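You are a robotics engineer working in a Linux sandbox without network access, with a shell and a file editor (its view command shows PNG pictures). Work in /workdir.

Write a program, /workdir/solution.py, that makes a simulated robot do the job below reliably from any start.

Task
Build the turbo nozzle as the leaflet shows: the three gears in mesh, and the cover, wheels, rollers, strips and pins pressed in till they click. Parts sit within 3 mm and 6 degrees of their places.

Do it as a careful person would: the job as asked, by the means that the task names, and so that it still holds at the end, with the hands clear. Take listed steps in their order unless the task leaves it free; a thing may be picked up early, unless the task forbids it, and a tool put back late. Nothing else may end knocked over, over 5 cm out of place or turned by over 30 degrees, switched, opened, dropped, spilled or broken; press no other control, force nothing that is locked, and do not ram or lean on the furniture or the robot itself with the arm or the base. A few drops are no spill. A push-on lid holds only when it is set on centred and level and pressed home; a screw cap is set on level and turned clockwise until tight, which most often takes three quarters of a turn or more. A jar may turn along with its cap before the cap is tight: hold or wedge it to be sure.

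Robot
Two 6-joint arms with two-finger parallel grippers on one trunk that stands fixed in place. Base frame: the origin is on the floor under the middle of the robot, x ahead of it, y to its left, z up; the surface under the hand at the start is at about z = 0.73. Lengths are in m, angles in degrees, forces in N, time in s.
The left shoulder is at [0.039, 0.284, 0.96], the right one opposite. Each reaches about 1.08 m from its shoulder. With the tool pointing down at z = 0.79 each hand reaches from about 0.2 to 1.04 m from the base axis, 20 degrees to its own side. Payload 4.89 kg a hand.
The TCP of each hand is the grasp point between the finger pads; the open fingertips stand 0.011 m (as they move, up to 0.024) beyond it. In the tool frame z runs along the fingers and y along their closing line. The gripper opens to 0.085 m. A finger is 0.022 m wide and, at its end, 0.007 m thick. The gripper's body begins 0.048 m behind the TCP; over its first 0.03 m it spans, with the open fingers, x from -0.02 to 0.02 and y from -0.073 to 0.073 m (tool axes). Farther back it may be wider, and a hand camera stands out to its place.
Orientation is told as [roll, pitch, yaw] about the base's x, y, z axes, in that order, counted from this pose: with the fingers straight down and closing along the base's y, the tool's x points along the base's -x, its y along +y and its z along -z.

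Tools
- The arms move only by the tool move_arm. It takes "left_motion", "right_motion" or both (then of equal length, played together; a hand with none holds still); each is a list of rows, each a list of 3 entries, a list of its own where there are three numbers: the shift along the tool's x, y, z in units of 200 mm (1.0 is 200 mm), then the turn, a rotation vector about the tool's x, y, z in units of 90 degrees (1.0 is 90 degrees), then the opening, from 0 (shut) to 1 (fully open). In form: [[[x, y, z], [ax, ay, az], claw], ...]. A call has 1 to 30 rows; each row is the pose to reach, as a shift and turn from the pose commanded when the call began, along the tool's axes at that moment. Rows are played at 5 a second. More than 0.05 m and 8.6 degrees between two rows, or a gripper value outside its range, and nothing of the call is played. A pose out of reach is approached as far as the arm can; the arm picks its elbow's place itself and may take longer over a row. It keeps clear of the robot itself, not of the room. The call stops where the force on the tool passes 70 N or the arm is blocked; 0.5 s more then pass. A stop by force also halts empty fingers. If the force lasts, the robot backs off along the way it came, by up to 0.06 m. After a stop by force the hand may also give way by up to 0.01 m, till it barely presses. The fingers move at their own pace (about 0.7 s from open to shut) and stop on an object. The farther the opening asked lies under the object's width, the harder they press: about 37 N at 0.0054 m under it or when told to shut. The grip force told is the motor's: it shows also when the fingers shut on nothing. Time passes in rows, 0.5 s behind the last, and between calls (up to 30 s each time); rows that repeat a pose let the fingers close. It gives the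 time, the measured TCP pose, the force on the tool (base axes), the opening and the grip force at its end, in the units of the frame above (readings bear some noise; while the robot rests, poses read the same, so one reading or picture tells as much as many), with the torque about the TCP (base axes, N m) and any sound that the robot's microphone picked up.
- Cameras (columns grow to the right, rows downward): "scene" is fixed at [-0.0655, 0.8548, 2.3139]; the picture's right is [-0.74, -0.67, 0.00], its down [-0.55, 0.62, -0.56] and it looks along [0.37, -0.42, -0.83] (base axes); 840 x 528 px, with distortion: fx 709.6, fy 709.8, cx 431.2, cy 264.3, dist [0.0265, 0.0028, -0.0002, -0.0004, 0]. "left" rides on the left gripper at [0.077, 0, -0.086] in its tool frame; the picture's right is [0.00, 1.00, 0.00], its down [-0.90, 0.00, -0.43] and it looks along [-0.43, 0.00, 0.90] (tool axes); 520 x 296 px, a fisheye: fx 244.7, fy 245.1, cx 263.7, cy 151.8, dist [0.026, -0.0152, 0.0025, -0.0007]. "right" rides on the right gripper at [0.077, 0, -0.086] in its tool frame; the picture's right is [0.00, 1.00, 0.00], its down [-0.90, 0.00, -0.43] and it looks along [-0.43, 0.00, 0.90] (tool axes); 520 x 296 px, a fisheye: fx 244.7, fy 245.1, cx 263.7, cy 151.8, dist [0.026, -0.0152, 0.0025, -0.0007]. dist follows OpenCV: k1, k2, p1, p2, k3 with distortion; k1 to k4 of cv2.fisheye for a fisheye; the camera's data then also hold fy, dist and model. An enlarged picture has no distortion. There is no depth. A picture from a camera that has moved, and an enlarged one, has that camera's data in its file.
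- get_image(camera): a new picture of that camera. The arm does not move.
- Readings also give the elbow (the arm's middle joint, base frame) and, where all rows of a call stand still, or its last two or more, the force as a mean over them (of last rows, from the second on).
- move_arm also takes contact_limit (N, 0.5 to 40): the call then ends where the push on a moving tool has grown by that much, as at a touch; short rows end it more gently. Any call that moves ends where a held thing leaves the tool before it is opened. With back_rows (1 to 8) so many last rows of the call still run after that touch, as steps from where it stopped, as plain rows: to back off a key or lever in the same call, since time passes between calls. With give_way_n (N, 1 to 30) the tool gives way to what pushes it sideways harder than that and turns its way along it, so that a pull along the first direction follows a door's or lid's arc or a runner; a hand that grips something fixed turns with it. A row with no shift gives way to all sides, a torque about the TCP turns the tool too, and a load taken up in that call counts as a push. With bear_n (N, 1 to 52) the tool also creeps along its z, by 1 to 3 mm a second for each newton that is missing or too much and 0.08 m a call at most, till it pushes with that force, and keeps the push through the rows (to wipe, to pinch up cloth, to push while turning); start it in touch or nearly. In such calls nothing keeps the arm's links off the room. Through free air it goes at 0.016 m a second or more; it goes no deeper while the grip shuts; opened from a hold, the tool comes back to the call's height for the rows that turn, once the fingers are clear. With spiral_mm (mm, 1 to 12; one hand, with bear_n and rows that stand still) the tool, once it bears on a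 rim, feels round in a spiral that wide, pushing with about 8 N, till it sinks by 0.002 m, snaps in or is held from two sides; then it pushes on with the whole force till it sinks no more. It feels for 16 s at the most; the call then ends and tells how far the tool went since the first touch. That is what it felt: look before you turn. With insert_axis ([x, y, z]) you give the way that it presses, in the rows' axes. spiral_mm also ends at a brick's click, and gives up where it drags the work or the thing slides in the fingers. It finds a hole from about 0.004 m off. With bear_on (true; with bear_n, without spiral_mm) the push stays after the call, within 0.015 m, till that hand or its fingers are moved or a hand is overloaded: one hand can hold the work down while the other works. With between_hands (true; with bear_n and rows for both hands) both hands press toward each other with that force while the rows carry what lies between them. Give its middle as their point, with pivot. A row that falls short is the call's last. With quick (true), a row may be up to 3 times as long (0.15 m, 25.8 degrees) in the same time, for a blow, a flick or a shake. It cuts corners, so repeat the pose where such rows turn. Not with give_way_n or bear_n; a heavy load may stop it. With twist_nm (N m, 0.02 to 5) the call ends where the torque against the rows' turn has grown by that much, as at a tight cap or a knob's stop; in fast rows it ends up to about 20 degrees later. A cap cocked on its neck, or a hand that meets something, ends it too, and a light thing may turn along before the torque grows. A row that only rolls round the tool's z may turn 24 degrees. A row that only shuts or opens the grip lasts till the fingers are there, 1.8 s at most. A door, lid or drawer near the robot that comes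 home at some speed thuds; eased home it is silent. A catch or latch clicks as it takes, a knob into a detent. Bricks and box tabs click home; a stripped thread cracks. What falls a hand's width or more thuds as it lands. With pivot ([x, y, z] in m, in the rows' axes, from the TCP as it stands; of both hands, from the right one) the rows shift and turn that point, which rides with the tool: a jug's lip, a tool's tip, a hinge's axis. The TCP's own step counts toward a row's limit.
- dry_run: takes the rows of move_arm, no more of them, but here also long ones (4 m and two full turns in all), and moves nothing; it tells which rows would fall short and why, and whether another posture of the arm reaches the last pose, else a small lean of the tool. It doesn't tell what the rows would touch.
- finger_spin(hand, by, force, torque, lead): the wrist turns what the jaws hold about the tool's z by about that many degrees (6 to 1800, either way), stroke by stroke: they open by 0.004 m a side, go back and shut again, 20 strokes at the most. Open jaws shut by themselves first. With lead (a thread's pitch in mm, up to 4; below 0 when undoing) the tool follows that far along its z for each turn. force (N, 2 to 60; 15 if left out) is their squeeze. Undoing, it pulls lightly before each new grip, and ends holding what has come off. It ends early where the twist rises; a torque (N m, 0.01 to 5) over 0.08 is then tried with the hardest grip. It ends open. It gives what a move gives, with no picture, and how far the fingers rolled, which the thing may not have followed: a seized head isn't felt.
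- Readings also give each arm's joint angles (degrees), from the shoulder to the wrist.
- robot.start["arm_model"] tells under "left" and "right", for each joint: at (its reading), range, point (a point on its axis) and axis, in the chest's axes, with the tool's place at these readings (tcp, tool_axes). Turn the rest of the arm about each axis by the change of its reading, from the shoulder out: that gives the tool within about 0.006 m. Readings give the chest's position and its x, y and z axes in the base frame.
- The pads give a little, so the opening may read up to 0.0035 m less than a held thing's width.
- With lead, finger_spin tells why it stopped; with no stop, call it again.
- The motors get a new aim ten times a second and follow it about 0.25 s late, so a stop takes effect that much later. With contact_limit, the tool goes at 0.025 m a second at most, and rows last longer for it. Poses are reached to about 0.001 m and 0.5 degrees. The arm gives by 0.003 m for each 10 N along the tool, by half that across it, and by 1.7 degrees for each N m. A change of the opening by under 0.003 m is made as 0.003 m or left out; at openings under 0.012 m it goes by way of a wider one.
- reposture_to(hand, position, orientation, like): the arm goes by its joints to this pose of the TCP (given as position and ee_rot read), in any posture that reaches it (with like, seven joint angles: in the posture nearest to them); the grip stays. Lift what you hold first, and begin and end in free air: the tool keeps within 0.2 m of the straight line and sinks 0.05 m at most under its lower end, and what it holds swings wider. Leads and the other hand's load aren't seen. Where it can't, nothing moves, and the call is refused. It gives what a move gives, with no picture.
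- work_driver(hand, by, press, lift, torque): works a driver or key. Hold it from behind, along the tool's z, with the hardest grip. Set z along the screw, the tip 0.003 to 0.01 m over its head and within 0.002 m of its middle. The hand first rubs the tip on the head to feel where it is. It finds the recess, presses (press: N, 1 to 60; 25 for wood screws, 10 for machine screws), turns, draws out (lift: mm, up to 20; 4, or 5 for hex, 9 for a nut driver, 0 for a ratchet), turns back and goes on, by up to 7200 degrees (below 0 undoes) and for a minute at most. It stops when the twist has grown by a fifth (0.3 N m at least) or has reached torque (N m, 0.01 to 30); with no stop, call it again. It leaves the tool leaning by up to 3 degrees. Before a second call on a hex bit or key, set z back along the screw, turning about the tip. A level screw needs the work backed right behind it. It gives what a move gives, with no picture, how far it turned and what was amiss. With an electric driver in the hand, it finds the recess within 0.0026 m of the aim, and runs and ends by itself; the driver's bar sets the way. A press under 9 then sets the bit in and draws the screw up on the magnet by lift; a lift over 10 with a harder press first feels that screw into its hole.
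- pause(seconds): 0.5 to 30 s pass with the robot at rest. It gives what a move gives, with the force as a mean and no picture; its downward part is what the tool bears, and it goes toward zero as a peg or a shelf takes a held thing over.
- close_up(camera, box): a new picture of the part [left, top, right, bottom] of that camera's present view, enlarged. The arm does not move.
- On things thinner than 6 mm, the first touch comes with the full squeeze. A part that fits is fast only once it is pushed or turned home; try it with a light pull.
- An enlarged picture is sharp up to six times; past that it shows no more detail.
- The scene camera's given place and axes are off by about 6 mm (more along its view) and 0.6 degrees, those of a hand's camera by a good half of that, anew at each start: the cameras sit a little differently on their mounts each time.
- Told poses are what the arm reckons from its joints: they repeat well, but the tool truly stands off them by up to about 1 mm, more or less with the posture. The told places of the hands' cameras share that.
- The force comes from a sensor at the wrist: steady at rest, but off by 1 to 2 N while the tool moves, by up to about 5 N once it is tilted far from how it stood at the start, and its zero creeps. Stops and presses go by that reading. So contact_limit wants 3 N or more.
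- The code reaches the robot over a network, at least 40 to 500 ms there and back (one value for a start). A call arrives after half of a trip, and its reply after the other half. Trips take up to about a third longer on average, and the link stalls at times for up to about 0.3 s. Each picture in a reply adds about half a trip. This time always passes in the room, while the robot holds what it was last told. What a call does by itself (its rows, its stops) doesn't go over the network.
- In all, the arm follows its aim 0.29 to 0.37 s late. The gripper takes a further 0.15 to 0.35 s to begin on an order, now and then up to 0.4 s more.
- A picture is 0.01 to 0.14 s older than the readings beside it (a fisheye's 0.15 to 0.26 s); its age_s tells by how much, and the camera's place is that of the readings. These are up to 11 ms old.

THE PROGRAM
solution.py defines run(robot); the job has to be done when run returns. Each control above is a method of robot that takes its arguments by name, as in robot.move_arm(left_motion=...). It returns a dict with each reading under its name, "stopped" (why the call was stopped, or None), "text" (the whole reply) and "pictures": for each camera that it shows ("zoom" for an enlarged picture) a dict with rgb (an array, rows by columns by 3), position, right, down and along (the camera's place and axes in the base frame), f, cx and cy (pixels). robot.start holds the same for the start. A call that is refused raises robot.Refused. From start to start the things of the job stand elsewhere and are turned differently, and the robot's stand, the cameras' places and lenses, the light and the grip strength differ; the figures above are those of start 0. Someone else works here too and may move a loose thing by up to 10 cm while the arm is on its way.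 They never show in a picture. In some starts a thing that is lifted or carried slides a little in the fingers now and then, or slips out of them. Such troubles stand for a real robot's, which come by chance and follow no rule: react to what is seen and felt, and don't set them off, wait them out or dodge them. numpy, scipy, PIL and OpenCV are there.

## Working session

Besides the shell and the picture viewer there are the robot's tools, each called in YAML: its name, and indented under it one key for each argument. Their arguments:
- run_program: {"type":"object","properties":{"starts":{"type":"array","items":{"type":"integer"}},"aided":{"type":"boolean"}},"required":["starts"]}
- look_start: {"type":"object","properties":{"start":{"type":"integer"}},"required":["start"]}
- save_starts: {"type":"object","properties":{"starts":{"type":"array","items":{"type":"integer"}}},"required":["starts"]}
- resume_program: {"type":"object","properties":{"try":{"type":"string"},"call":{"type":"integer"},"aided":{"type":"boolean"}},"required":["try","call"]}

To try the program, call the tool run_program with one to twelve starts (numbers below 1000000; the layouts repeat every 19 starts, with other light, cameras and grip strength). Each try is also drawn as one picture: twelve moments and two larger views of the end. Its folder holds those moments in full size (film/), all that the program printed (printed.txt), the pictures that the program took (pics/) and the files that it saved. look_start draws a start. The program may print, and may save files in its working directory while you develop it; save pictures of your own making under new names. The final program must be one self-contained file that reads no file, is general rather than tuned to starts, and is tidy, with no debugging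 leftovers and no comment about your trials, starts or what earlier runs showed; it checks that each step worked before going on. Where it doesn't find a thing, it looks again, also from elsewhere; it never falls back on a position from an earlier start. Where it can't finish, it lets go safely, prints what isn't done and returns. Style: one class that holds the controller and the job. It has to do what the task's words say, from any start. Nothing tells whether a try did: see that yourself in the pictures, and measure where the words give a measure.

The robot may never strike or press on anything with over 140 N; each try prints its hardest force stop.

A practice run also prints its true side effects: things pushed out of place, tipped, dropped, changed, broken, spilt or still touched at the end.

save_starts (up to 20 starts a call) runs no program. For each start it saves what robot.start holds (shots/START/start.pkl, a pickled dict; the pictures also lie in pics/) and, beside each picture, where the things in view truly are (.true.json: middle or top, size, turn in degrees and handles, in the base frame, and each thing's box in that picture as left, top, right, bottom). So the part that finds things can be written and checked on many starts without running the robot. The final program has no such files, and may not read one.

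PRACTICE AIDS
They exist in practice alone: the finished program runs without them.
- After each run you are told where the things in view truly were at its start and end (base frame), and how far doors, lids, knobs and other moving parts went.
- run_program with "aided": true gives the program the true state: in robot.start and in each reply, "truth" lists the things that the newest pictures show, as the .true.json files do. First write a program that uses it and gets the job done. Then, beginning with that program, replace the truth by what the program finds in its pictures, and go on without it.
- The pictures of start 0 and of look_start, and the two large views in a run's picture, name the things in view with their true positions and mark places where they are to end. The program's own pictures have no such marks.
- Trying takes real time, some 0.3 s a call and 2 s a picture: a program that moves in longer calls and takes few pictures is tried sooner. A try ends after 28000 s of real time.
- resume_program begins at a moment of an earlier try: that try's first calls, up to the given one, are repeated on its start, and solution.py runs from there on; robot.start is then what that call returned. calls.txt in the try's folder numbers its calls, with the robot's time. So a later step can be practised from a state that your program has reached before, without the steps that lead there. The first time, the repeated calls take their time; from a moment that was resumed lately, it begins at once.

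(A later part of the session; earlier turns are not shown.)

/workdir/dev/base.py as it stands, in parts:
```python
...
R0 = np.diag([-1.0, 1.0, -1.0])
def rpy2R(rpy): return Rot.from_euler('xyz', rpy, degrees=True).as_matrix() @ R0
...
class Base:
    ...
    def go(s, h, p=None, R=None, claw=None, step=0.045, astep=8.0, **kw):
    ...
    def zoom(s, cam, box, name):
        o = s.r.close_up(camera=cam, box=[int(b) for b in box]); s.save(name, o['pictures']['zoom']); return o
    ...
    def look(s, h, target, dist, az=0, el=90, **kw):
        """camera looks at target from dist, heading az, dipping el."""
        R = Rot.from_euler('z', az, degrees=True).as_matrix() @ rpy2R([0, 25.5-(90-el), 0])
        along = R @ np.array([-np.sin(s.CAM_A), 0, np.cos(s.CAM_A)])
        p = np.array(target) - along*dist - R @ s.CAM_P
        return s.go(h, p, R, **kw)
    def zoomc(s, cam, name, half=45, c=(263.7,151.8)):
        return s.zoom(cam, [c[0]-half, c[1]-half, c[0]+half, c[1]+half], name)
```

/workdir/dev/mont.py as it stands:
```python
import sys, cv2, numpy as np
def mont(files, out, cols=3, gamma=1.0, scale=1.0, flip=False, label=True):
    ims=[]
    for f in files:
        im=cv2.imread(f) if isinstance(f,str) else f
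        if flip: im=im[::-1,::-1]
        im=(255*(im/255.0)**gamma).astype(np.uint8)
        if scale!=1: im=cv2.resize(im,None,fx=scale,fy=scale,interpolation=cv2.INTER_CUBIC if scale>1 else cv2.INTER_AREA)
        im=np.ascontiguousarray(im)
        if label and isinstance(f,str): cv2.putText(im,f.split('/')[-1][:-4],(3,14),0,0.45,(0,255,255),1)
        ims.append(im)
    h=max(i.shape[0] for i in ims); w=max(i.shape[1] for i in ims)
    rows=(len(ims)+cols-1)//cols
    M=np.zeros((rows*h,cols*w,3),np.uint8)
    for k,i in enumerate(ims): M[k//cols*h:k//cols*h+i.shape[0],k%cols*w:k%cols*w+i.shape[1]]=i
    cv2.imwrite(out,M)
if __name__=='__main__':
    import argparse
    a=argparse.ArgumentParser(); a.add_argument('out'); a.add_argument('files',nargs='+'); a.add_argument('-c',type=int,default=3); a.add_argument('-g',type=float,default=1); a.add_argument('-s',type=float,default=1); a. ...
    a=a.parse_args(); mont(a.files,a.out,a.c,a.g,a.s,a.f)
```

run_program:
  starts: [0,1,2]

```text
start 0: the program ran to its end; ended at 22 s after 16 calls; force stops 0; side effects: none; picture: runs/007_start0/film.png
truly, at the start (base frame, m): white bearing block middle [0.587, 0.433, 0.759], turned -54.0 degrees; white bearing block middle [0.504, 0.358, 0.747], turned -161.0 degrees; brush roll middle [0.925, 0.405, 0.746], turned -78.0 degrees; idler gear middle [0.654, 0.344, 0.755], turned 116.0 degrees; yellow turbine middle [0.69, 0.247, 0.764], turned -90.0 degrees; nozzle sole middle [0.77, -0.195, 0.755], turned -90.0 degrees; large rear wheel middle [0.782, 0.006, 0.753], turned -157.0 degrees; small blue roller middle [0.64, -0.136, 0.751], turned 40.0 degrees; bristle strip middle [0.499, -0.011, 0.743], turned -125.0 degrees; red lock pin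 middle [0.491, -0.165, 0.746], turned 169.0 degrees; large rear wheel middle [0.661, -0.24, 0.753], turned -157.0 degrees; small blue roller middle [0.599, -0.217, 0.751], turned 95.0 degrees; bristle strip middle [0.582, -0.337, 0.748], turned 94.0 degrees; red lock pin middle [0.649, -0.344, 0.751], turned 58.0 degrees; clear turbine cover middle [0.511, 0.261, 0.755], turned 167.0 degrees; nozzle housing middle [0.639, 0.04, 0.763], turned -90.0 degrees
truly, at the end (base frame, m): white bearing block middle [0.587, 0.433, 0.759], turned -54.0 degrees; white bearing block middle [0.504, 0.358, 0.747], turned -161.0 degrees; brush roll middle [0.925, 0.405, 0.746], turned -78.0 degrees; idler gear middle [0.654, 0.344, 0.755], turned 116.0 degrees; yellow turbine middle [0.69, 0.247, 0.764], turned -90.0 degrees; nozzle sole middle [0.77, -0.195, 0.755], turned -90.0 degrees; large rear wheel middle [0.782, 0.006, 0.753], turned -157.0 degrees; small blue roller middle [0.64, -0.136, 0.751], turned 40.0 degrees; bristle strip middle [0.499, -0.011, 0.743], turned -125.0 degrees; red lock pin middle [0.491, -0.165, 0.746], turned 169.0 degrees; large rear wheel middle [0.661, -0.24, 0.753], turned -157.0 degrees; small blue roller middle [0.599, -0.217, 0.751], turned 95.0 degrees; bristle strip middle [0.582, -0.337, 0.748], turned 94.0 degrees; red lock pin middle [0.649, -0.344, 0.751], turned 58.0 degrees; clear turbine cover middle [0.511, 0.261, 0.755], turned 167.0 degrees
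begin 1798311424.5611496 2 /workdir/runs/007_start0
move 2.11 sim 1.7
move 2.71 sim 3.7
short move 1.3 sim 4.7
pause10 11.33 sim 15.3
img 2.7 sim 15.3
zoom 1.68 sim 15.3
zoom 1.75 sim 15.3
scene 2.33 sim 15.3
claw 2.74 sim 18.4
0.0428
zoom 1.85 sim 18.4
claw 1.66 sim 19.9
0.0207
zoom 1.62 sim 19.9
claw 1.85 sim 21.6
0.0
zoom 2.61 sim 21.6
cpu 0.06 sim 21.6
every row is in reach
dry 0.58 sim 21.6
{'stopped': None, 'text': "left hand would fall short: row 1, 2, 3 (row 1: the arm would meet the robot's body; short by 0.0 m and 35.0 degrees; no clear posture reaches the last pose from here)", 'left hand would fall short': "row 1, 2, 3 (row 1: the arm would meet the robot's body; short by 0.0 m and 35.0 degrees; no clear posture reaches the last pose from here)", 'pictures': {}}
dry 0.92 sim 21.6
end 1798311464.3493319

start 1: the program ran to its end; ended at 29 s after 16 calls; force stops 0; side effects: none; picture: runs/007_start1/film.png
truly, at the start (base frame, m): white bearing block middle [0.523, 0.379, 0.759], turned 115.0 degrees; white bearing block middle [0.556, 0.316, 0.759], turned -7.0 degrees; brush roll middle [0.77, 0.26, 0.761], turned -90.0 degrees; idler gear middle [0.719, 0.335, 0.755], turned -19.0 degrees; yellow turbine middle [0.69, 0.198, 0.764], turned -90.0 degrees; nozzle sole middle [0.77, -0.245, 0.755], turned -90.0 degrees; large rear wheel middle [0.778, -0.019, 0.753], turned -83.0 degrees; small blue roller middle [0.66, -0.208, 0.751], turned 60.0 degrees; bristle strip middle [0.528, -0.246, 0.748], turned -166.0 degrees; red lock pin middle [0.704, -0.405, 0.751], turned 29.0 degrees; large rear wheel middle [0.708, -0.309, 0.753], turned -83.0 degrees; small blue roller middle [0.601, -0.18, 0.751], turned 107.0 degrees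; bristle strip middle [0.597, -0.435, 0.742], turned -41.0 degrees; red lock pin middle [0.632, -0.329, 0.751], turned -137.0 degrees; clear turbine cover middle [0.502, 0.22, 0.754], turned 29.0 degrees; nozzle housing middle [0.639, -0.01, 0.763], turned -90.0 degrees
truly, at the end (base frame, m): white bearing block middle [0.523, 0.379, 0.759], turned 115.0 degrees; white bearing block middle [0.556, 0.316, 0.759], turned -7.0 degrees; brush roll middle [0.77, 0.26, 0.761], turned -90.0 degrees; idler gear middle [0.719, 0.335, 0.755], turned -19.0 degrees; yellow turbine middle [0.69, 0.198, 0.764], turned -90.0 degrees; nozzle sole middle [0.77, -0.245, 0.755], turned -90.0 degrees; large rear wheel middle [0.778, -0.019, 0.753], turned -83.0 degrees; small blue roller middle [0.66, -0.208, 0.751], turned 60.0 degrees; bristle strip middle [0.528, -0.246, 0.748], turned -166.0 degrees; red lock pin middle [0.704, -0.405, 0.751], turned 29.0 degrees; large rear wheel middle [0.708, -0.309, 0.753], turned -83.0 degrees; small blue roller middle [0.601, -0.18, 0.751], turned 107.0 degrees; bristle strip middle [0.597, -0.435, 0.742], turned -41.0 degrees; red lock pin middle [0.632, -0.329, 0.751], turned -137.0 degrees; clear turbine cover middle [0.502, 0.22, 0.754], turned 29.0 degrees
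begin 1798311424.5625477 2 /workdir/runs/007_start1
move 2.32 sim 1.9
move 2.35 sim 3.9
short move 1.74 sim 5.3
pause10 13.32 sim 16.4
img 3.11 sim 16.4
zoom 2.8 sim 16.4
zoom 2.62 sim 16.4
scene 2.55 sim 16.4
claw 3.22 sim 22.0
0.0424
zoom 2.0 sim 22.0
claw 2.49 sim 24.7
0.0212
zoom 2.84 sim 24.7
claw 2.63 sim 27.3
0.0
zoom 2.12 sim 27.3
cpu 0.06 sim 27.3
every row is in reach
dry 1.09 sim 27.3
{'stopped': None, 'text': "left hand would fall short: row 1, 2, 3 (row 1: the arm would meet the robot's body; short by 0.0 m and 35.0 degrees; no clear posture reaches the last pose from here)", 'left hand would fall short': "row 1, 2, 3 (row 1: the arm would meet the robot's body; short by 0.0 m and 35.0 degrees; no clear posture reaches the last pose from here)", 'pictures': {}}
dry 1.27 sim 27.3
end 1798311473.1088684

start 2: the program ran to its end; ended at 25 s after 16 calls; force stops 0; side effects: none; picture: runs/007_start2/film.png
truly, at the start (base frame, m): white bearing block middle [0.578, 0.285, 0.759], turned -73.0 degrees; white bearing block middle [0.592, 0.358, 0.747], turned -37.0 degrees; brush roll middle [0.72, 0.21, 0.761], turned -90.0 degrees; idler gear middle [0.633, 0.305, 0.755], turned -25.0 degrees; yellow turbine middle [0.598, 0.13, 0.762], turned 163.0 degrees; nozzle sole middle [0.72, -0.295, 0.755], turned -90.0 degrees; large rear wheel middle [0.609, -0.266, 0.753], turned 179.0 degrees; small blue roller middle [0.733, -0.098, 0.751], turned 97.0 degrees; bristle strip middle [0.46, -0.231, 0.747], turned 148.0 degrees; red lock pin middle [0.704, -0.464, 0.751], turned 16.0 degrees; large rear wheel middle [0.534, -0.301, 0.753], turned 179.0 degrees; small blue roller middle [0.442, -0.303, 0.739], turned 76.0 degrees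; bristle strip middle [0.428, -0.46, 0.736], turned -103.0 degrees; red lock pin middle [0.809, -0.384, 0.739], turned -90.0 degrees; clear turbine cover middle [0.502, 0.151, 0.758], turned -113.0 degrees; nozzle housing middle [0.589, -0.06, 0.763], turned -90.0 degrees
truly, at the end (base frame, m): white bearing block middle [0.578, 0.285, 0.759], turned -73.0 degrees; white bearing block middle [0.592, 0.358, 0.747], turned -37.0 degrees; brush roll middle [0.72, 0.21, 0.761], turned -90.0 degrees; idler gear middle [0.633, 0.305, 0.755], turned -25.0 degrees; yellow turbine middle [0.598, 0.13, 0.762], turned 163.0 degrees; nozzle sole middle [0.72, -0.295, 0.755], turned -90.0 degrees; large rear wheel middle [0.609, -0.266, 0.753], turned 179.0 degrees; small blue roller middle [0.733, -0.098, 0.751], turned 97.0 degrees; bristle strip middle [0.46, -0.231, 0.747], turned 148.0 degrees; red lock pin middle [0.704, -0.464, 0.751], turned 16.0 degrees; large rear wheel middle [0.534, -0.301, 0.753], turned 179.0 degrees; small blue roller middle [0.442, -0.303, 0.739], turned 76.0 degrees; bristle strip middle [0.428, -0.46, 0.736], turned -103.0 degrees; red lock pin middle [0.809, -0.384, 0.739], turned -90.0 degrees; clear turbine cover middle [0.502, 0.151, 0.758], turned -113.0 degrees; nozzle housing middle [0.589, -0.06, 0.763], turned -90.0 degrees
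begin 1798311424.5470095 2 /workdir/runs/007_start2
move 2.97 sim 2.2
move 3.01 sim 4.2
short move 1.62 sim 5.3
pause10 13.04 sim 16.1
img 2.98 sim 16.1
zoom 2.13 sim 16.1
zoom 2.28 sim 16.1
scene 2.39 sim 16.1
claw 2.2 sim 19.4
0.0423
zoom 1.74 sim 19.4
claw 2.44 sim 21.5
0.0217
zoom 1.87 sim 21.5
claw 2.49 sim 23.6
0.0
zoom 2.36 sim 23.6
cpu 0.05 sim 23.6
every row is in reach
dry 0.67 sim 23.6
{'stopped': None, 'text': "left hand would fall short: row 1, 2, 3 (row 1: the arm would meet the robot's body; short by 0.0 m and 35.0 degrees; no clear posture reaches the last pose from here)", 'left hand would fall short': "row 1, 2, 3 (row 1: the arm would meet the robot's body; short by 0.0 m and 35.0 degrees; no clear posture reaches the last pose from here)", 'pictures': {}}
dry 0.99 sim 23.6
end 1798311469.7879145
```

```bash
cd /workdir; python3 dev/mont.py pics/a.png runs/007_start0/lz_{open,all,50,25,0}.png runs/007_start1/lz_{25,0}.png runs/007_start2/lz_0.png -g 0.6 -c 4 -s 0.9; cat runs/007_start0/lz_*.json
```

```text
{"position": [0.3217, 0.3087, 1.1359], "right": [-0.0002, 1.0, -0.0011], "down": [0.9023, 0.0007, 0.4312], "along": [0.4312, -0.0009, -0.9023], "f": 687.0, "cx": 262.4, "cy": 67.2, "age_s": 0.18}{"position": [0.3217, 0.3087, 1.1359], "right": [-0.0003, 1.0, -0.0011], "down": [0.9023, 0.0007, 0.4312], "along": [0.4312, -0.0009, -0.9023], "f": 687.0, "cx": 262.4, "cy": 67.2, "age_s": 0.182}{"position": [0.3217, 0.3087, 1.1359], "right": [-0.0003, 1.0, -0.0011], "down": [0.9023, 0.0007, 0.4312], "along": [0.4312, -0.0009, -0.9023], "f": 687.0, "cx": 262.4, "cy": 67.2, "age_s": 0.195}{"position": [0.3217, 0.3087, 1.1358], "right": [-0.0003, 1.0, -0.0011], "down": [0.9023, 0.0007, 0.4312], "along": [0.4312, -0.0009, -0.9023], "f": 121.3, "cx": 259.8, "cy":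 259.8, "age_s": 0.186}{"position": [0.3217, 0.3087, 1.1358], "right": [-0.0003, 1.0, -0.0011], "down": [0.9023, 0.0008, 0.4311], "along": [0.4311, -0.0009, -0.9023], "f": 428.6, "cx": 261.6, "cy": 153.5, "age_s": 0.186}
```

View /workdir/pics/a.png

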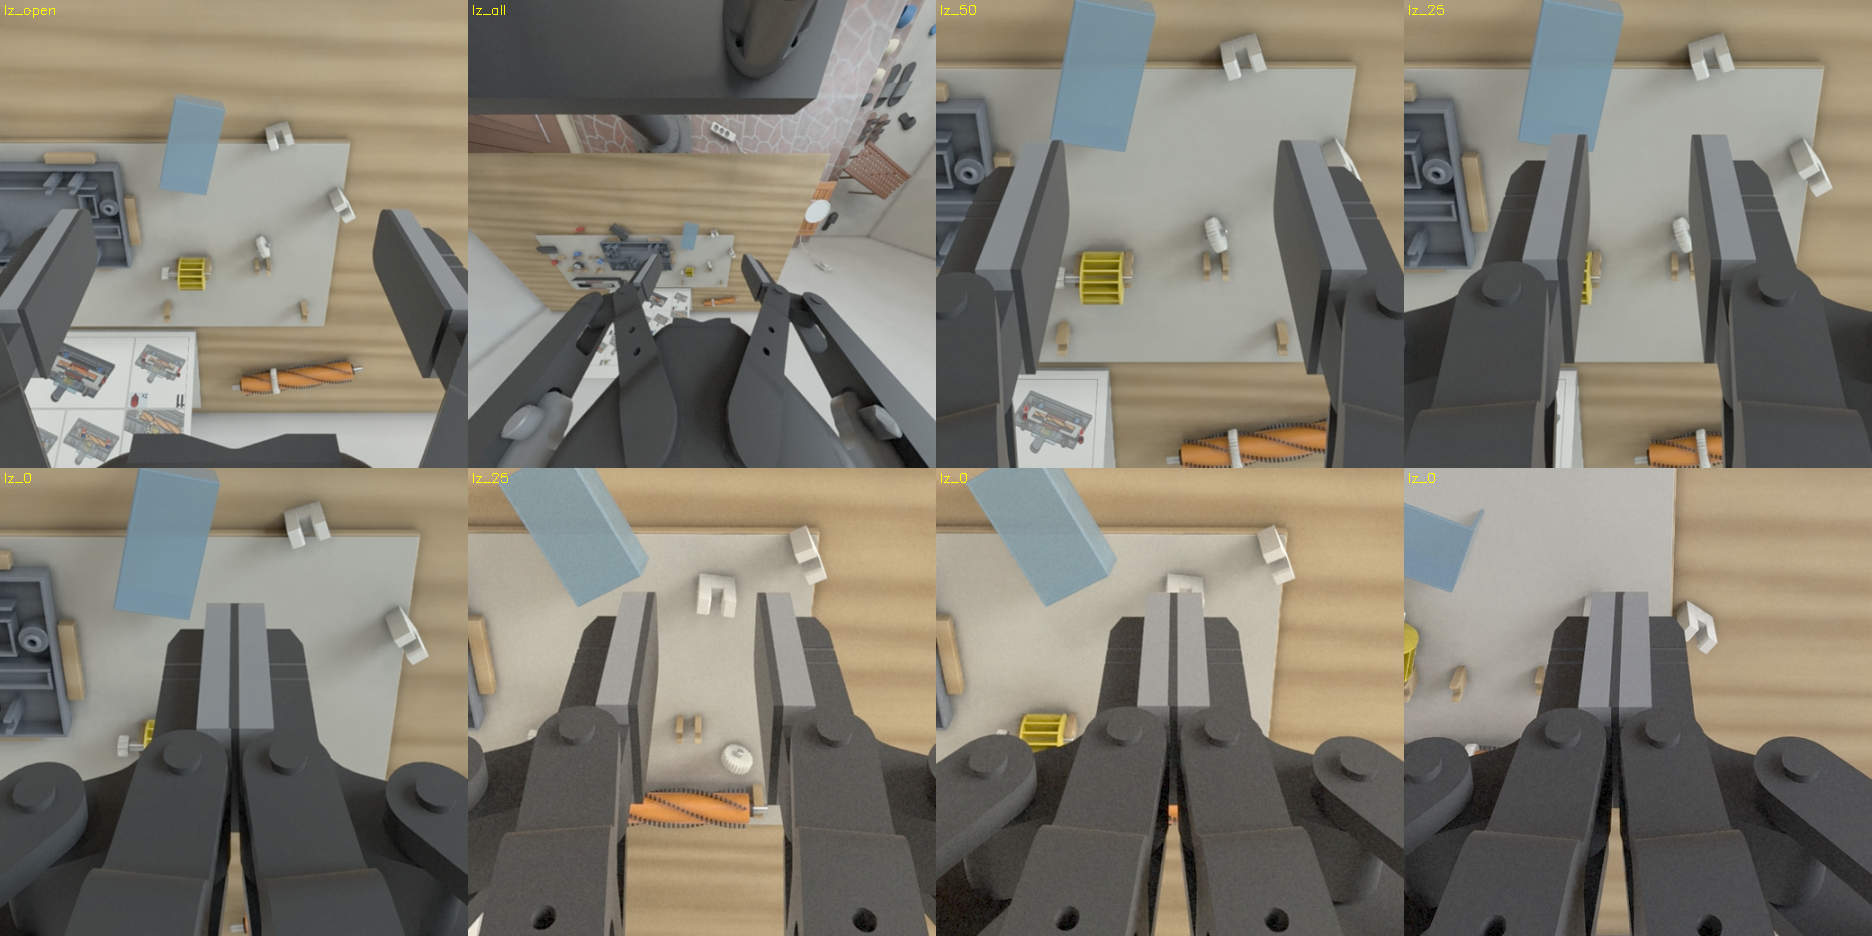

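```bash
cd /workdir; cat dev/base.py > solution.py; cat >> solution.py <<'EOF'
def run(robot):
    b = Base(robot)
    b.go('left', [0.45, 0.55, 1.05])
    H = np.array([0.615,0.04,0.76])
    k=0
    def sh(name,c,d,az,el,half,h='right'):
        b.look(h,c,d,az,el); b.go(h); b.zoomc(h,name,half,c=(263.7,140))
    for dy in (-0.09,0,0.09):
        sh('f%d'%k,H+[0,dy,0],0.30,0,38,50); k+=1
    for dx in (-0.04,0.04):
        sh('s%d'%k,H+[dx,-0.09,0],0.26,90,22,45); k+=1
    sh('s%d'%k,H+[0.03,0.0,0],0.26,90,30,45); k+=1
    sh('d%d'%k,H+[0.03,-0.02,0],0.22,50,45,50); k+=1
    sh('d%d'%k,H+[-0.02,-0.1,0],0.22,50,45,50); k+=1
    sh('d%d'%k,H+[0.03,0.03,0],0.22,130,50,50); k+=1
    sh('d%d'%k,H+[0.0,0.1,0],0.22,-50,50,50); k+=1
    sh('br',[0.66,-0.24,0.742],0.36,0,90,90)
    sh('br2',[0.66,-0.24,0.742],0.30,60,40,70)
    sh('bl',[0.66,0.28,0.742],0.42,0,90,90)
    sh('bl2',[0.72,0.30,0.742],0.36,70,45,70)
    sh('soleb',[0.77,-0.195,0.755],0.30,170,60,100)
    b.go('right',[0.55,-0.05,1.3],rpy2R([0,10,0])); b.go('right'); b.zoom('right',[30,0,490,260],'wide')
    # gripper seen by the other hand
    b.go('right',[0.50,-0.30,1.0],R0)
    b.go('left',[0.55,0.05,0.90],rpy2R([0,0,90]))
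    sh('g0',[0.55,0.05,0.98],0.36,90,0,100)
    b.go('left',claw=0.25); b.zoomc('right','g1',50,c=(263.7,110))
    b.go('left',claw=1.0); b.zoomc('right','g1o',60,c=(263.7,110))
    b.go('left',None,rpy2R([0,0,0]),claw=0.25); b.go('left'); b.zoomc('right','g2',100,c=(263.7,140)); b.zoomc('right','g3',50,c=(263.7,110))
    print(b.last['text'])
    b.go('left',None,rpy2R([0,0,-90]),claw=0.25); b.go('left'); b.zoomc('right','g4',100,c=(263.7,140))
    print(b.last['text'])
EOF
```

```text
(no output)
```

run_program:
  starts: [0]

```text
start 0: the program ran to its end; ended at 77 s after 65 calls; force stops 0; side effects: none; picture: runs/008_start0/film.png
truly, at the start (base frame, m): white bearing block middle [0.587, 0.433, 0.759], turned -54.0 degrees; white bearing block middle [0.504, 0.358, 0.747], turned -161.0 degrees; brush roll middle [0.925, 0.405, 0.746], turned -78.0 degrees; idler gear middle [0.654, 0.344, 0.755], turned 116.0 degrees; yellow turbine middle [0.69, 0.247, 0.764], turned -90.0 degrees; nozzle sole middle [0.77, -0.195, 0.755], turned -90.0 degrees; large rear wheel middle [0.782, 0.006, 0.753], turned -157.0 degrees; small blue roller middle [0.64, -0.136, 0.751], turned 40.0 degrees; bristle strip middle [0.499, -0.011, 0.743], turned -125.0 degrees; red lock pin middle [0.491, -0.165, 0.746], turned 169.0 degrees; large rear wheel middle [0.661, -0.24, 0.753], turned -157.0 degrees; small blue roller middle [0.599, -0.217, 0.751], turned 95.0 degrees; bristle strip middle [0.582, -0.337, 0.748], turned 94.0 degrees; red lock pin middle [0.649, -0.344, 0.751], turned 58.0 degrees; clear turbine cover middle [0.511, 0.261, 0.755], turned 167.0 degrees; nozzle housing middle [0.639, 0.04, 0.763], turned -90.0 degrees
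truly, at the end (base frame, m): white bearing block middle [0.587, 0.433, 0.759], turned -54.0 degrees; white bearing block middle [0.504, 0.358, 0.747], turned -161.0 degrees; brush roll middle [0.925, 0.405, 0.746], turned -78.0 degrees; idler gear middle [0.654, 0.344, 0.755], turned 116.0 degrees; yellow turbine middle [0.69, 0.247, 0.764], turned -90.0 degrees; nozzle sole middle [0.77, -0.195, 0.755], turned -90.0 degrees; large rear wheel middle [0.782, 0.006, 0.753], turned -157.0 degrees; small blue roller middle [0.64, -0.136, 0.751], turned 40.0 degrees; bristle strip middle [0.499, -0.011, 0.743], turned -125.0 degrees; red lock pin middle [0.491, -0.165, 0.746], turned 169.0 degrees; large rear wheel middle [0.661, -0.24, 0.753], turned -157.0 degrees; small blue roller middle [0.599, -0.217, 0.751], turned 95.0 degrees; bristle strip middle [0.582, -0.337, 0.748], turned 94.0 degrees; red lock pin middle [0.649, -0.344, 0.751], turned 58.0 degrees; clear turbine cover middle [0.511, 0.261, 0.755], turned 167.0 degrees; nozzle housing middle [0.639, 0.04, 0.763], turned -90.0 degrees
STOP stopped in row 15 (right hand): the arm was blocked (forearm on something outside); the commanded pose is now the measured one
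time: 72.3
left_position: [0.5504, 0.0497, 0.8991]
left_ee_rot: [0.0, 0.0, 0.1]
left_contact_force: [0.2, -0.2, 0.4]
left_mean force: [0.01, -0.17, 0.5]
left_wrist_torque: [0.0, 0.0, -0.02]
left_gripper_width: 0.0216
left_grasp_force: 0.2
left_joint angles: [24.5, 23.3, 0.0, 98.9, 122.3, 90.0, 24.6]
left_elbow: [0.21, 0.3441, 1.35]
right_position: [0.5504, -0.1982, 1.0124]
right_ee_rot: [0.0, -64.6, 90.2]
right_contact_force: [1.7, -1.2, 0.0]
right_mean force: [1.65, -1.17, -0.15]
right_wrist_torque: [0.1, 0.05, 0.2]
right_gripper_width: 0.0851
right_grasp_force: 0.0
right_joint angles: [-15.5, 7.8, 0.0, 115.4, 93.6, 29.6, -123.2]
right_elbow: [0.118, -0.429, 1.381]
left joints allow a turn about the tool's z of: [200.0, -150.0]
chest position: [0.0001, 0.0, 0.9602]
chest axes: [[1.0, 0.0, 0.0], [0.0, 1.0, 0.0], [0.0, 0.0, 1.0]]
stops so far: 1
time: 77.0
left_position: [0.5504, 0.0498, 0.8997]
left_ee_rot: [0.0, 0.0, -90.0]
left_contact_force: [-0.1, -0.2, 0.2]
left_mean force: [0.01, -0.12, 0.3]
left_wrist_torque: [0.01, -0.02, 0.01]
left_gripper_width: 0.0216
left_grasp_force: 0.1
left_joint angles: [24.4, 23.3, 0.0, 98.9, 122.2, 90.0, -65.5]
left_elbow: [0.21, 0.3441, 1.35]
right_position: [0.5504, -0.1982, 1.0124]
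right_ee_rot: [0.0, -64.6, 90.2]
right_contact_force: [1.6, -1.1, -0.1]
right_mean force: [1.65, -1.26, -0.12]
right_wrist_torque: [0.09, 0.05, 0.2]
right_gripper_width: 0.0851
right_grasp_force: 0.0
right_joint angles: [-15.5, 7.8, 0.0, 115.4, 93.6, 29.6, -123.2]
right_elbow: [0.118, -0.429, 1.381]
left joints allow a turn about the tool's z of: [110.0, -240.0]
chest position: [0.0001, 0.0, 0.9602]
chest axes: [[1.0, 0.0, 0.0], [0.0, 1.0, 0.0], [0.0, 0.0, 1.0]]
stops so far: 1
```

```bash
cd /workdir; d=runs/008_start0; python3 dev/mont.py pics/a.png $d/f?.png $d/s?.png $d/d{6,7,8}.png -g 0.6 -c 3; python3 dev/mont.py pics/b.png $d/b{r,r2,l,l2}.png $d/soleb.png $d/wide.png -g 0.8 -c 3;  python3 dev/mont.py pics/c.png $d/g{0,1,1o,2,3,4}.png -g 0.6 -c 3
```

```text
(no output)
```

View /workdir/pics/a.png

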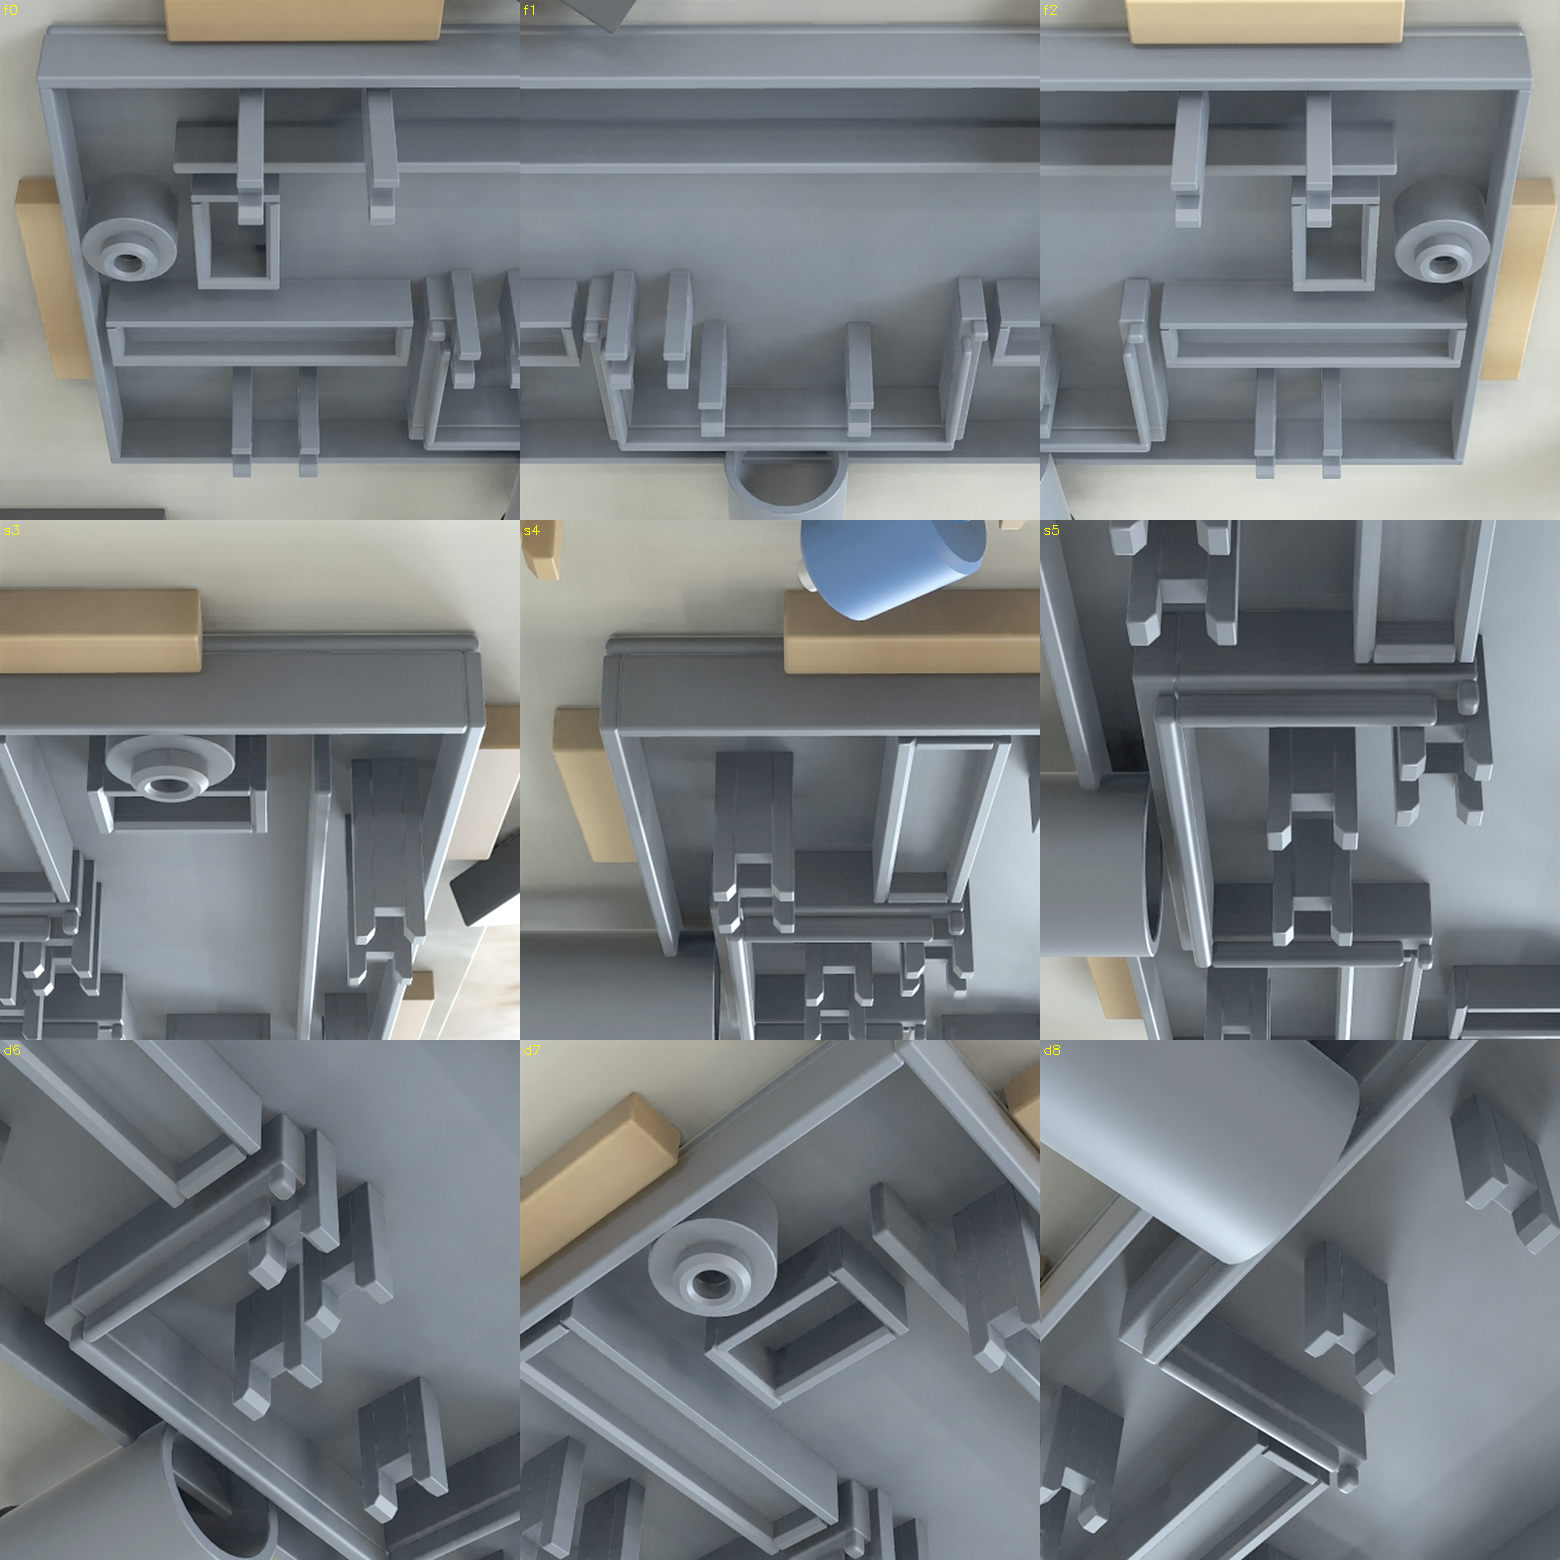

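View /workdir/pics/b.png

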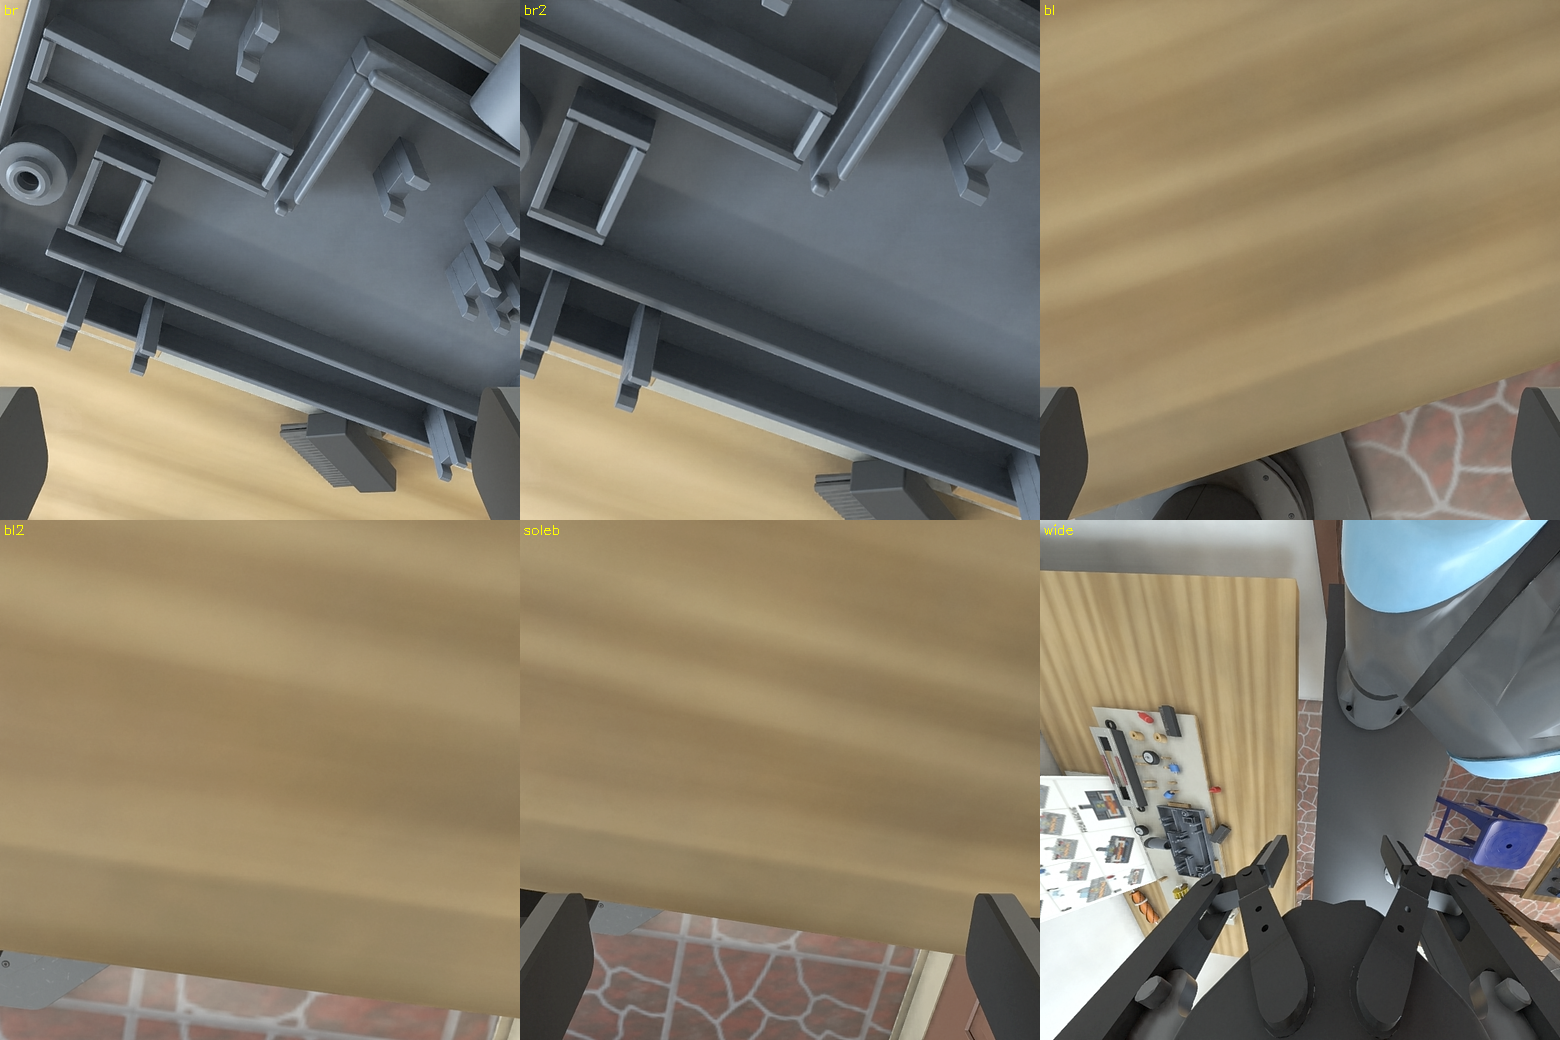

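View /workdir/pics/c.png

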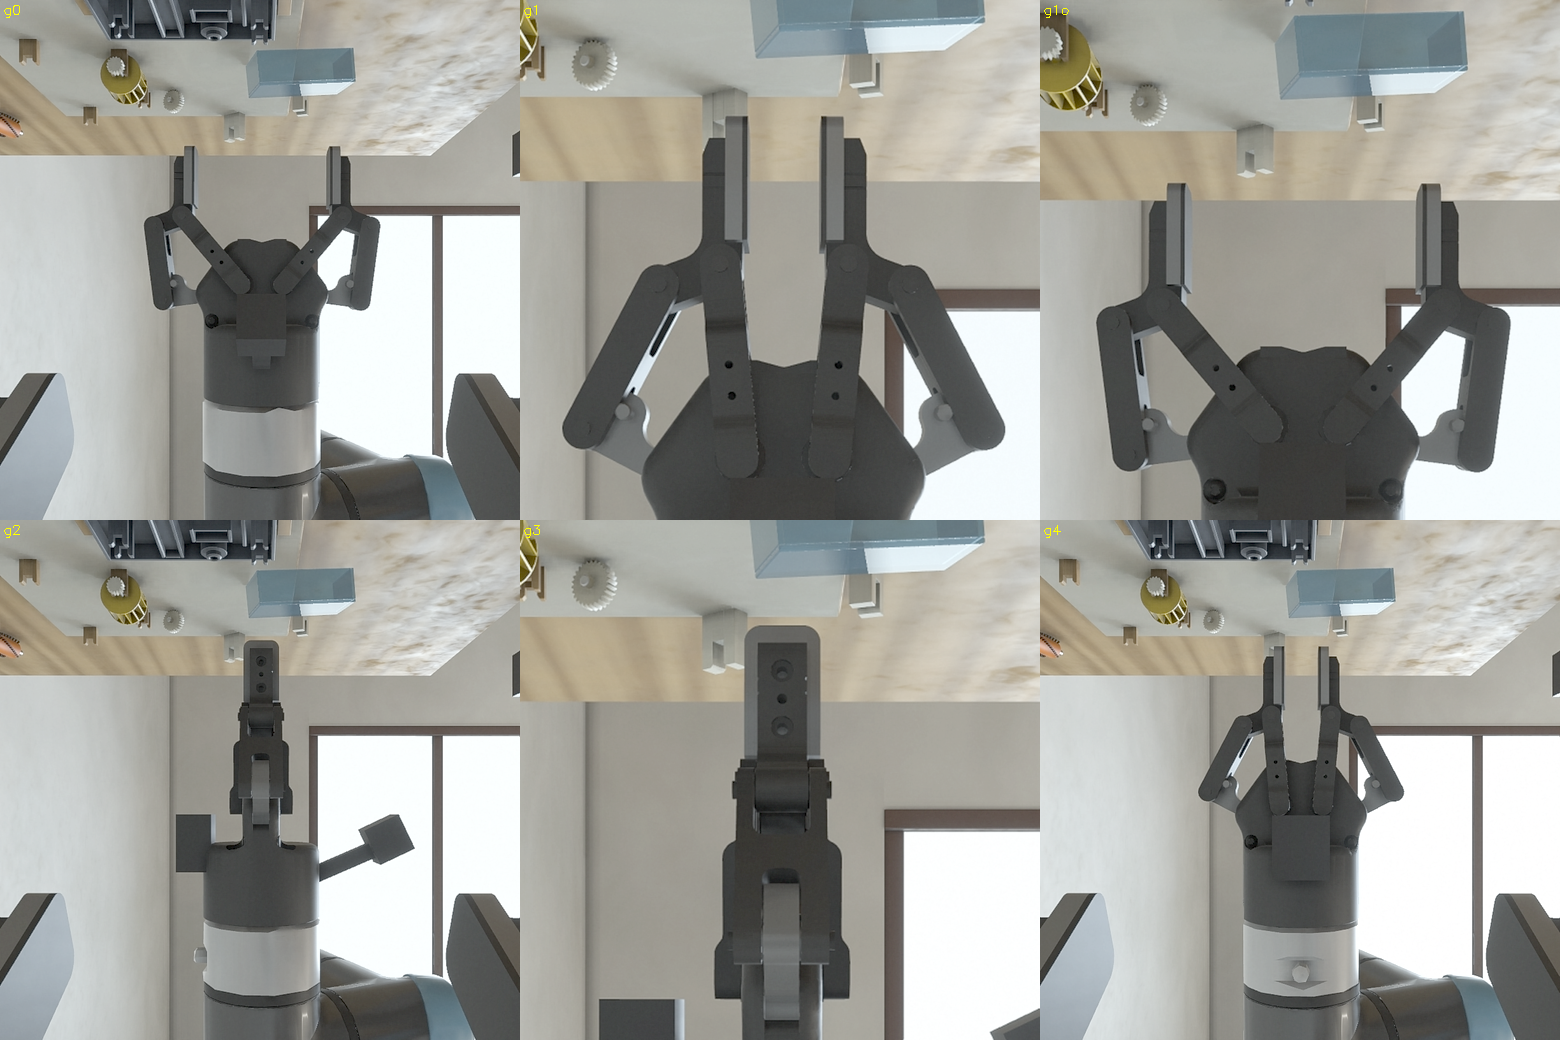

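```bash
cd /workdir; cat > dev/tri.py <<'EOF'
import numpy as np, json
from scipy.optimize import least_squares
from scipy.spatial.transform import Rotation as Rot
def cam(n):
    d='runs/005_start0/' if n.startswith(('top','obl')) else 'runs/008_start0/'
    j=json.load(open(d+n+'.json')); return np.array([j['right'],j['down'],j['along']]).T, np.array(j['position'])*1000, j['f'], j['cx'], j['cy']
obs={
'wallFR':dict(top0=(51,88),f0=(38,78),s3=(484,205)),
'wallRR':dict(top3=(47,397),f0=(111,462),s4=(81,207)),
'wallFL':dict(top2=(479,90),f2=(493,80)),
'bossTop':dict(top0=(112,327),f0=(127,264),s3=(169,266)),
'bossSh':dict(top0=(115,328),f0=(130,247),s3=(170,242)),
'bossTopL':dict(top2=(416,331),f2=(406,265)),
'bpFO':dict(top0=(186,254),f0=(192,198)),
'bpRI':dict(top0=(277,404),f0=(280,289)),
'spFO':dict(top3=(72,84),f0=(107,322)),
'spRI':dict(top3=(430,170),f0=(410,365),s4=(354,382)),
'rollFO':dict(top0=(235,104),f0=(238,188),s3=(423,420)),
'rollRO':dict(top0=(235,180),f0=(238,223),s3=(356,421)),
'rollFI':dict(top0=(369,104),f0=(372,188)),
'rollFI2':dict(top0=(394,104),f0=(398,188)),
'whRO':dict(top3=(213,323),f0=(233,476),s4=(194,377)),
'whFO':dict(top3=(213,251),s4=(274,377)),
'whRI':dict(top3=(327,323),f0=(318,476)),
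'rib':dict(top0=(171,199),f0=(174,165)),
'idF':dict(top4=(119,55),f1=(144,357)),
'idR':dict(top4=(119,128),f1=(149,388)),
'idF2':dict(top4=(49,55),f1=(86,357)),
'tuF':dict(top4=(152,158),f1=(179,404),s5=(317,326)),
'tuR':dict(top4=(152,235),f1=(182,435),s5=(229,326)),
'tuL':dict(top4=(342,158),f1=(327,404),s5=(311,422)),
'nub':dict(top4=(35,80),f1=(71,335),s5=(428,188)),
'ledgeRR':dict(top4=(29,333),s5=(93,157)),
'lipRR':dict(top4=(42,318),f1=(97,449),s5=(114,198)),
'lipF':dict(top4=(44,104),s5=(395,200)),
'fenceA':dict(top0=(175,37),s3=(520-0,0)),
}
del obs['fenceA']
names=list(obs)
def res(x):
    dR=Rot.from_rotvec(x[:3]).as_matrix(); r=list(x[:3]/0.006)+list(x[3:6]/3)
    for i,n in enumerate(names):
        P=x[6+3*i:9+3*i]
        for c,uv in obs[n].items():
            R,p,f,cx,cy=cam(c); q=(R@dR).T@(P-p-R@x[3:6])
            r+=[(f*q[0]/q[2]+cx-uv[0])/1.5,(f*q[1]/q[2]+cy-uv[1])/1.5]
    return np.array(r)
x0=np.r_[np.zeros(6),np.tile([615,40,760.],len(names))]
s=least_squares(res,x0,loss='soft_l1')
print(np.degrees(s.x[:3]),s.x[3:6],np.sqrt(np.mean(s.fun**2)))
for i,n in enumerate(names): print(n,np.round(s.x[6+3*i:9+3*i]-[590,40,742],1))
EOF
python3 dev/tri.py
```

```text
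[-0.13861738 -0.58414271  0.21751124] [ 2.88383203  0.93506468 -4.98292295] 0.9895713795102239
wallFR [ -50.5 -135.5   16.2]
wallRR [  95.2 -136.8   16.5]
wallFL [-50.  136.2  17.2]
bossTop [   1.4 -122.2   20.6]
bossSh [   1.3 -122.    15.9]
bossTopL [  1.  122.4  21.9]
bpFO [ -14.9 -106.6   15.7]
bpRI [ 17.6 -87.1  15.5]
spFO [  28.6 -130.8   16.9]
spRI [ 47.1 -54.   17. ]
rollFO [-43.4 -95.1  39.7]
rollRO [-31.  -95.3  39.3]
rollFI [-43.8 -69.2  40.9]
rollFI2 [-43.7 -64.3  40.9]
whRO [  78.6 -100.1   32.2]
whFO [  64.2 -100.1   32.4]
whRI [ 79.3 -77.   31.4]
rib [ -26.7 -109.7   17.2]
idF [ 24.7 -29.   30.8]
idR [ 39.4 -29.2  29.7]
idF2 [ 24.7 -43.1  30.8]
tuF [ 45.7 -22.1  31.4]
tuR [ 61.  -22.2  31.3]
tuL [45.8 16.  31.2]
nub [ 28.3 -48.1  21.2]
ledgeRR [ 82.1 -50.4  16.2]
lipRR [ 78.7 -47.1  22.1]
lipF [ 33.5 -46.   22. ]
```

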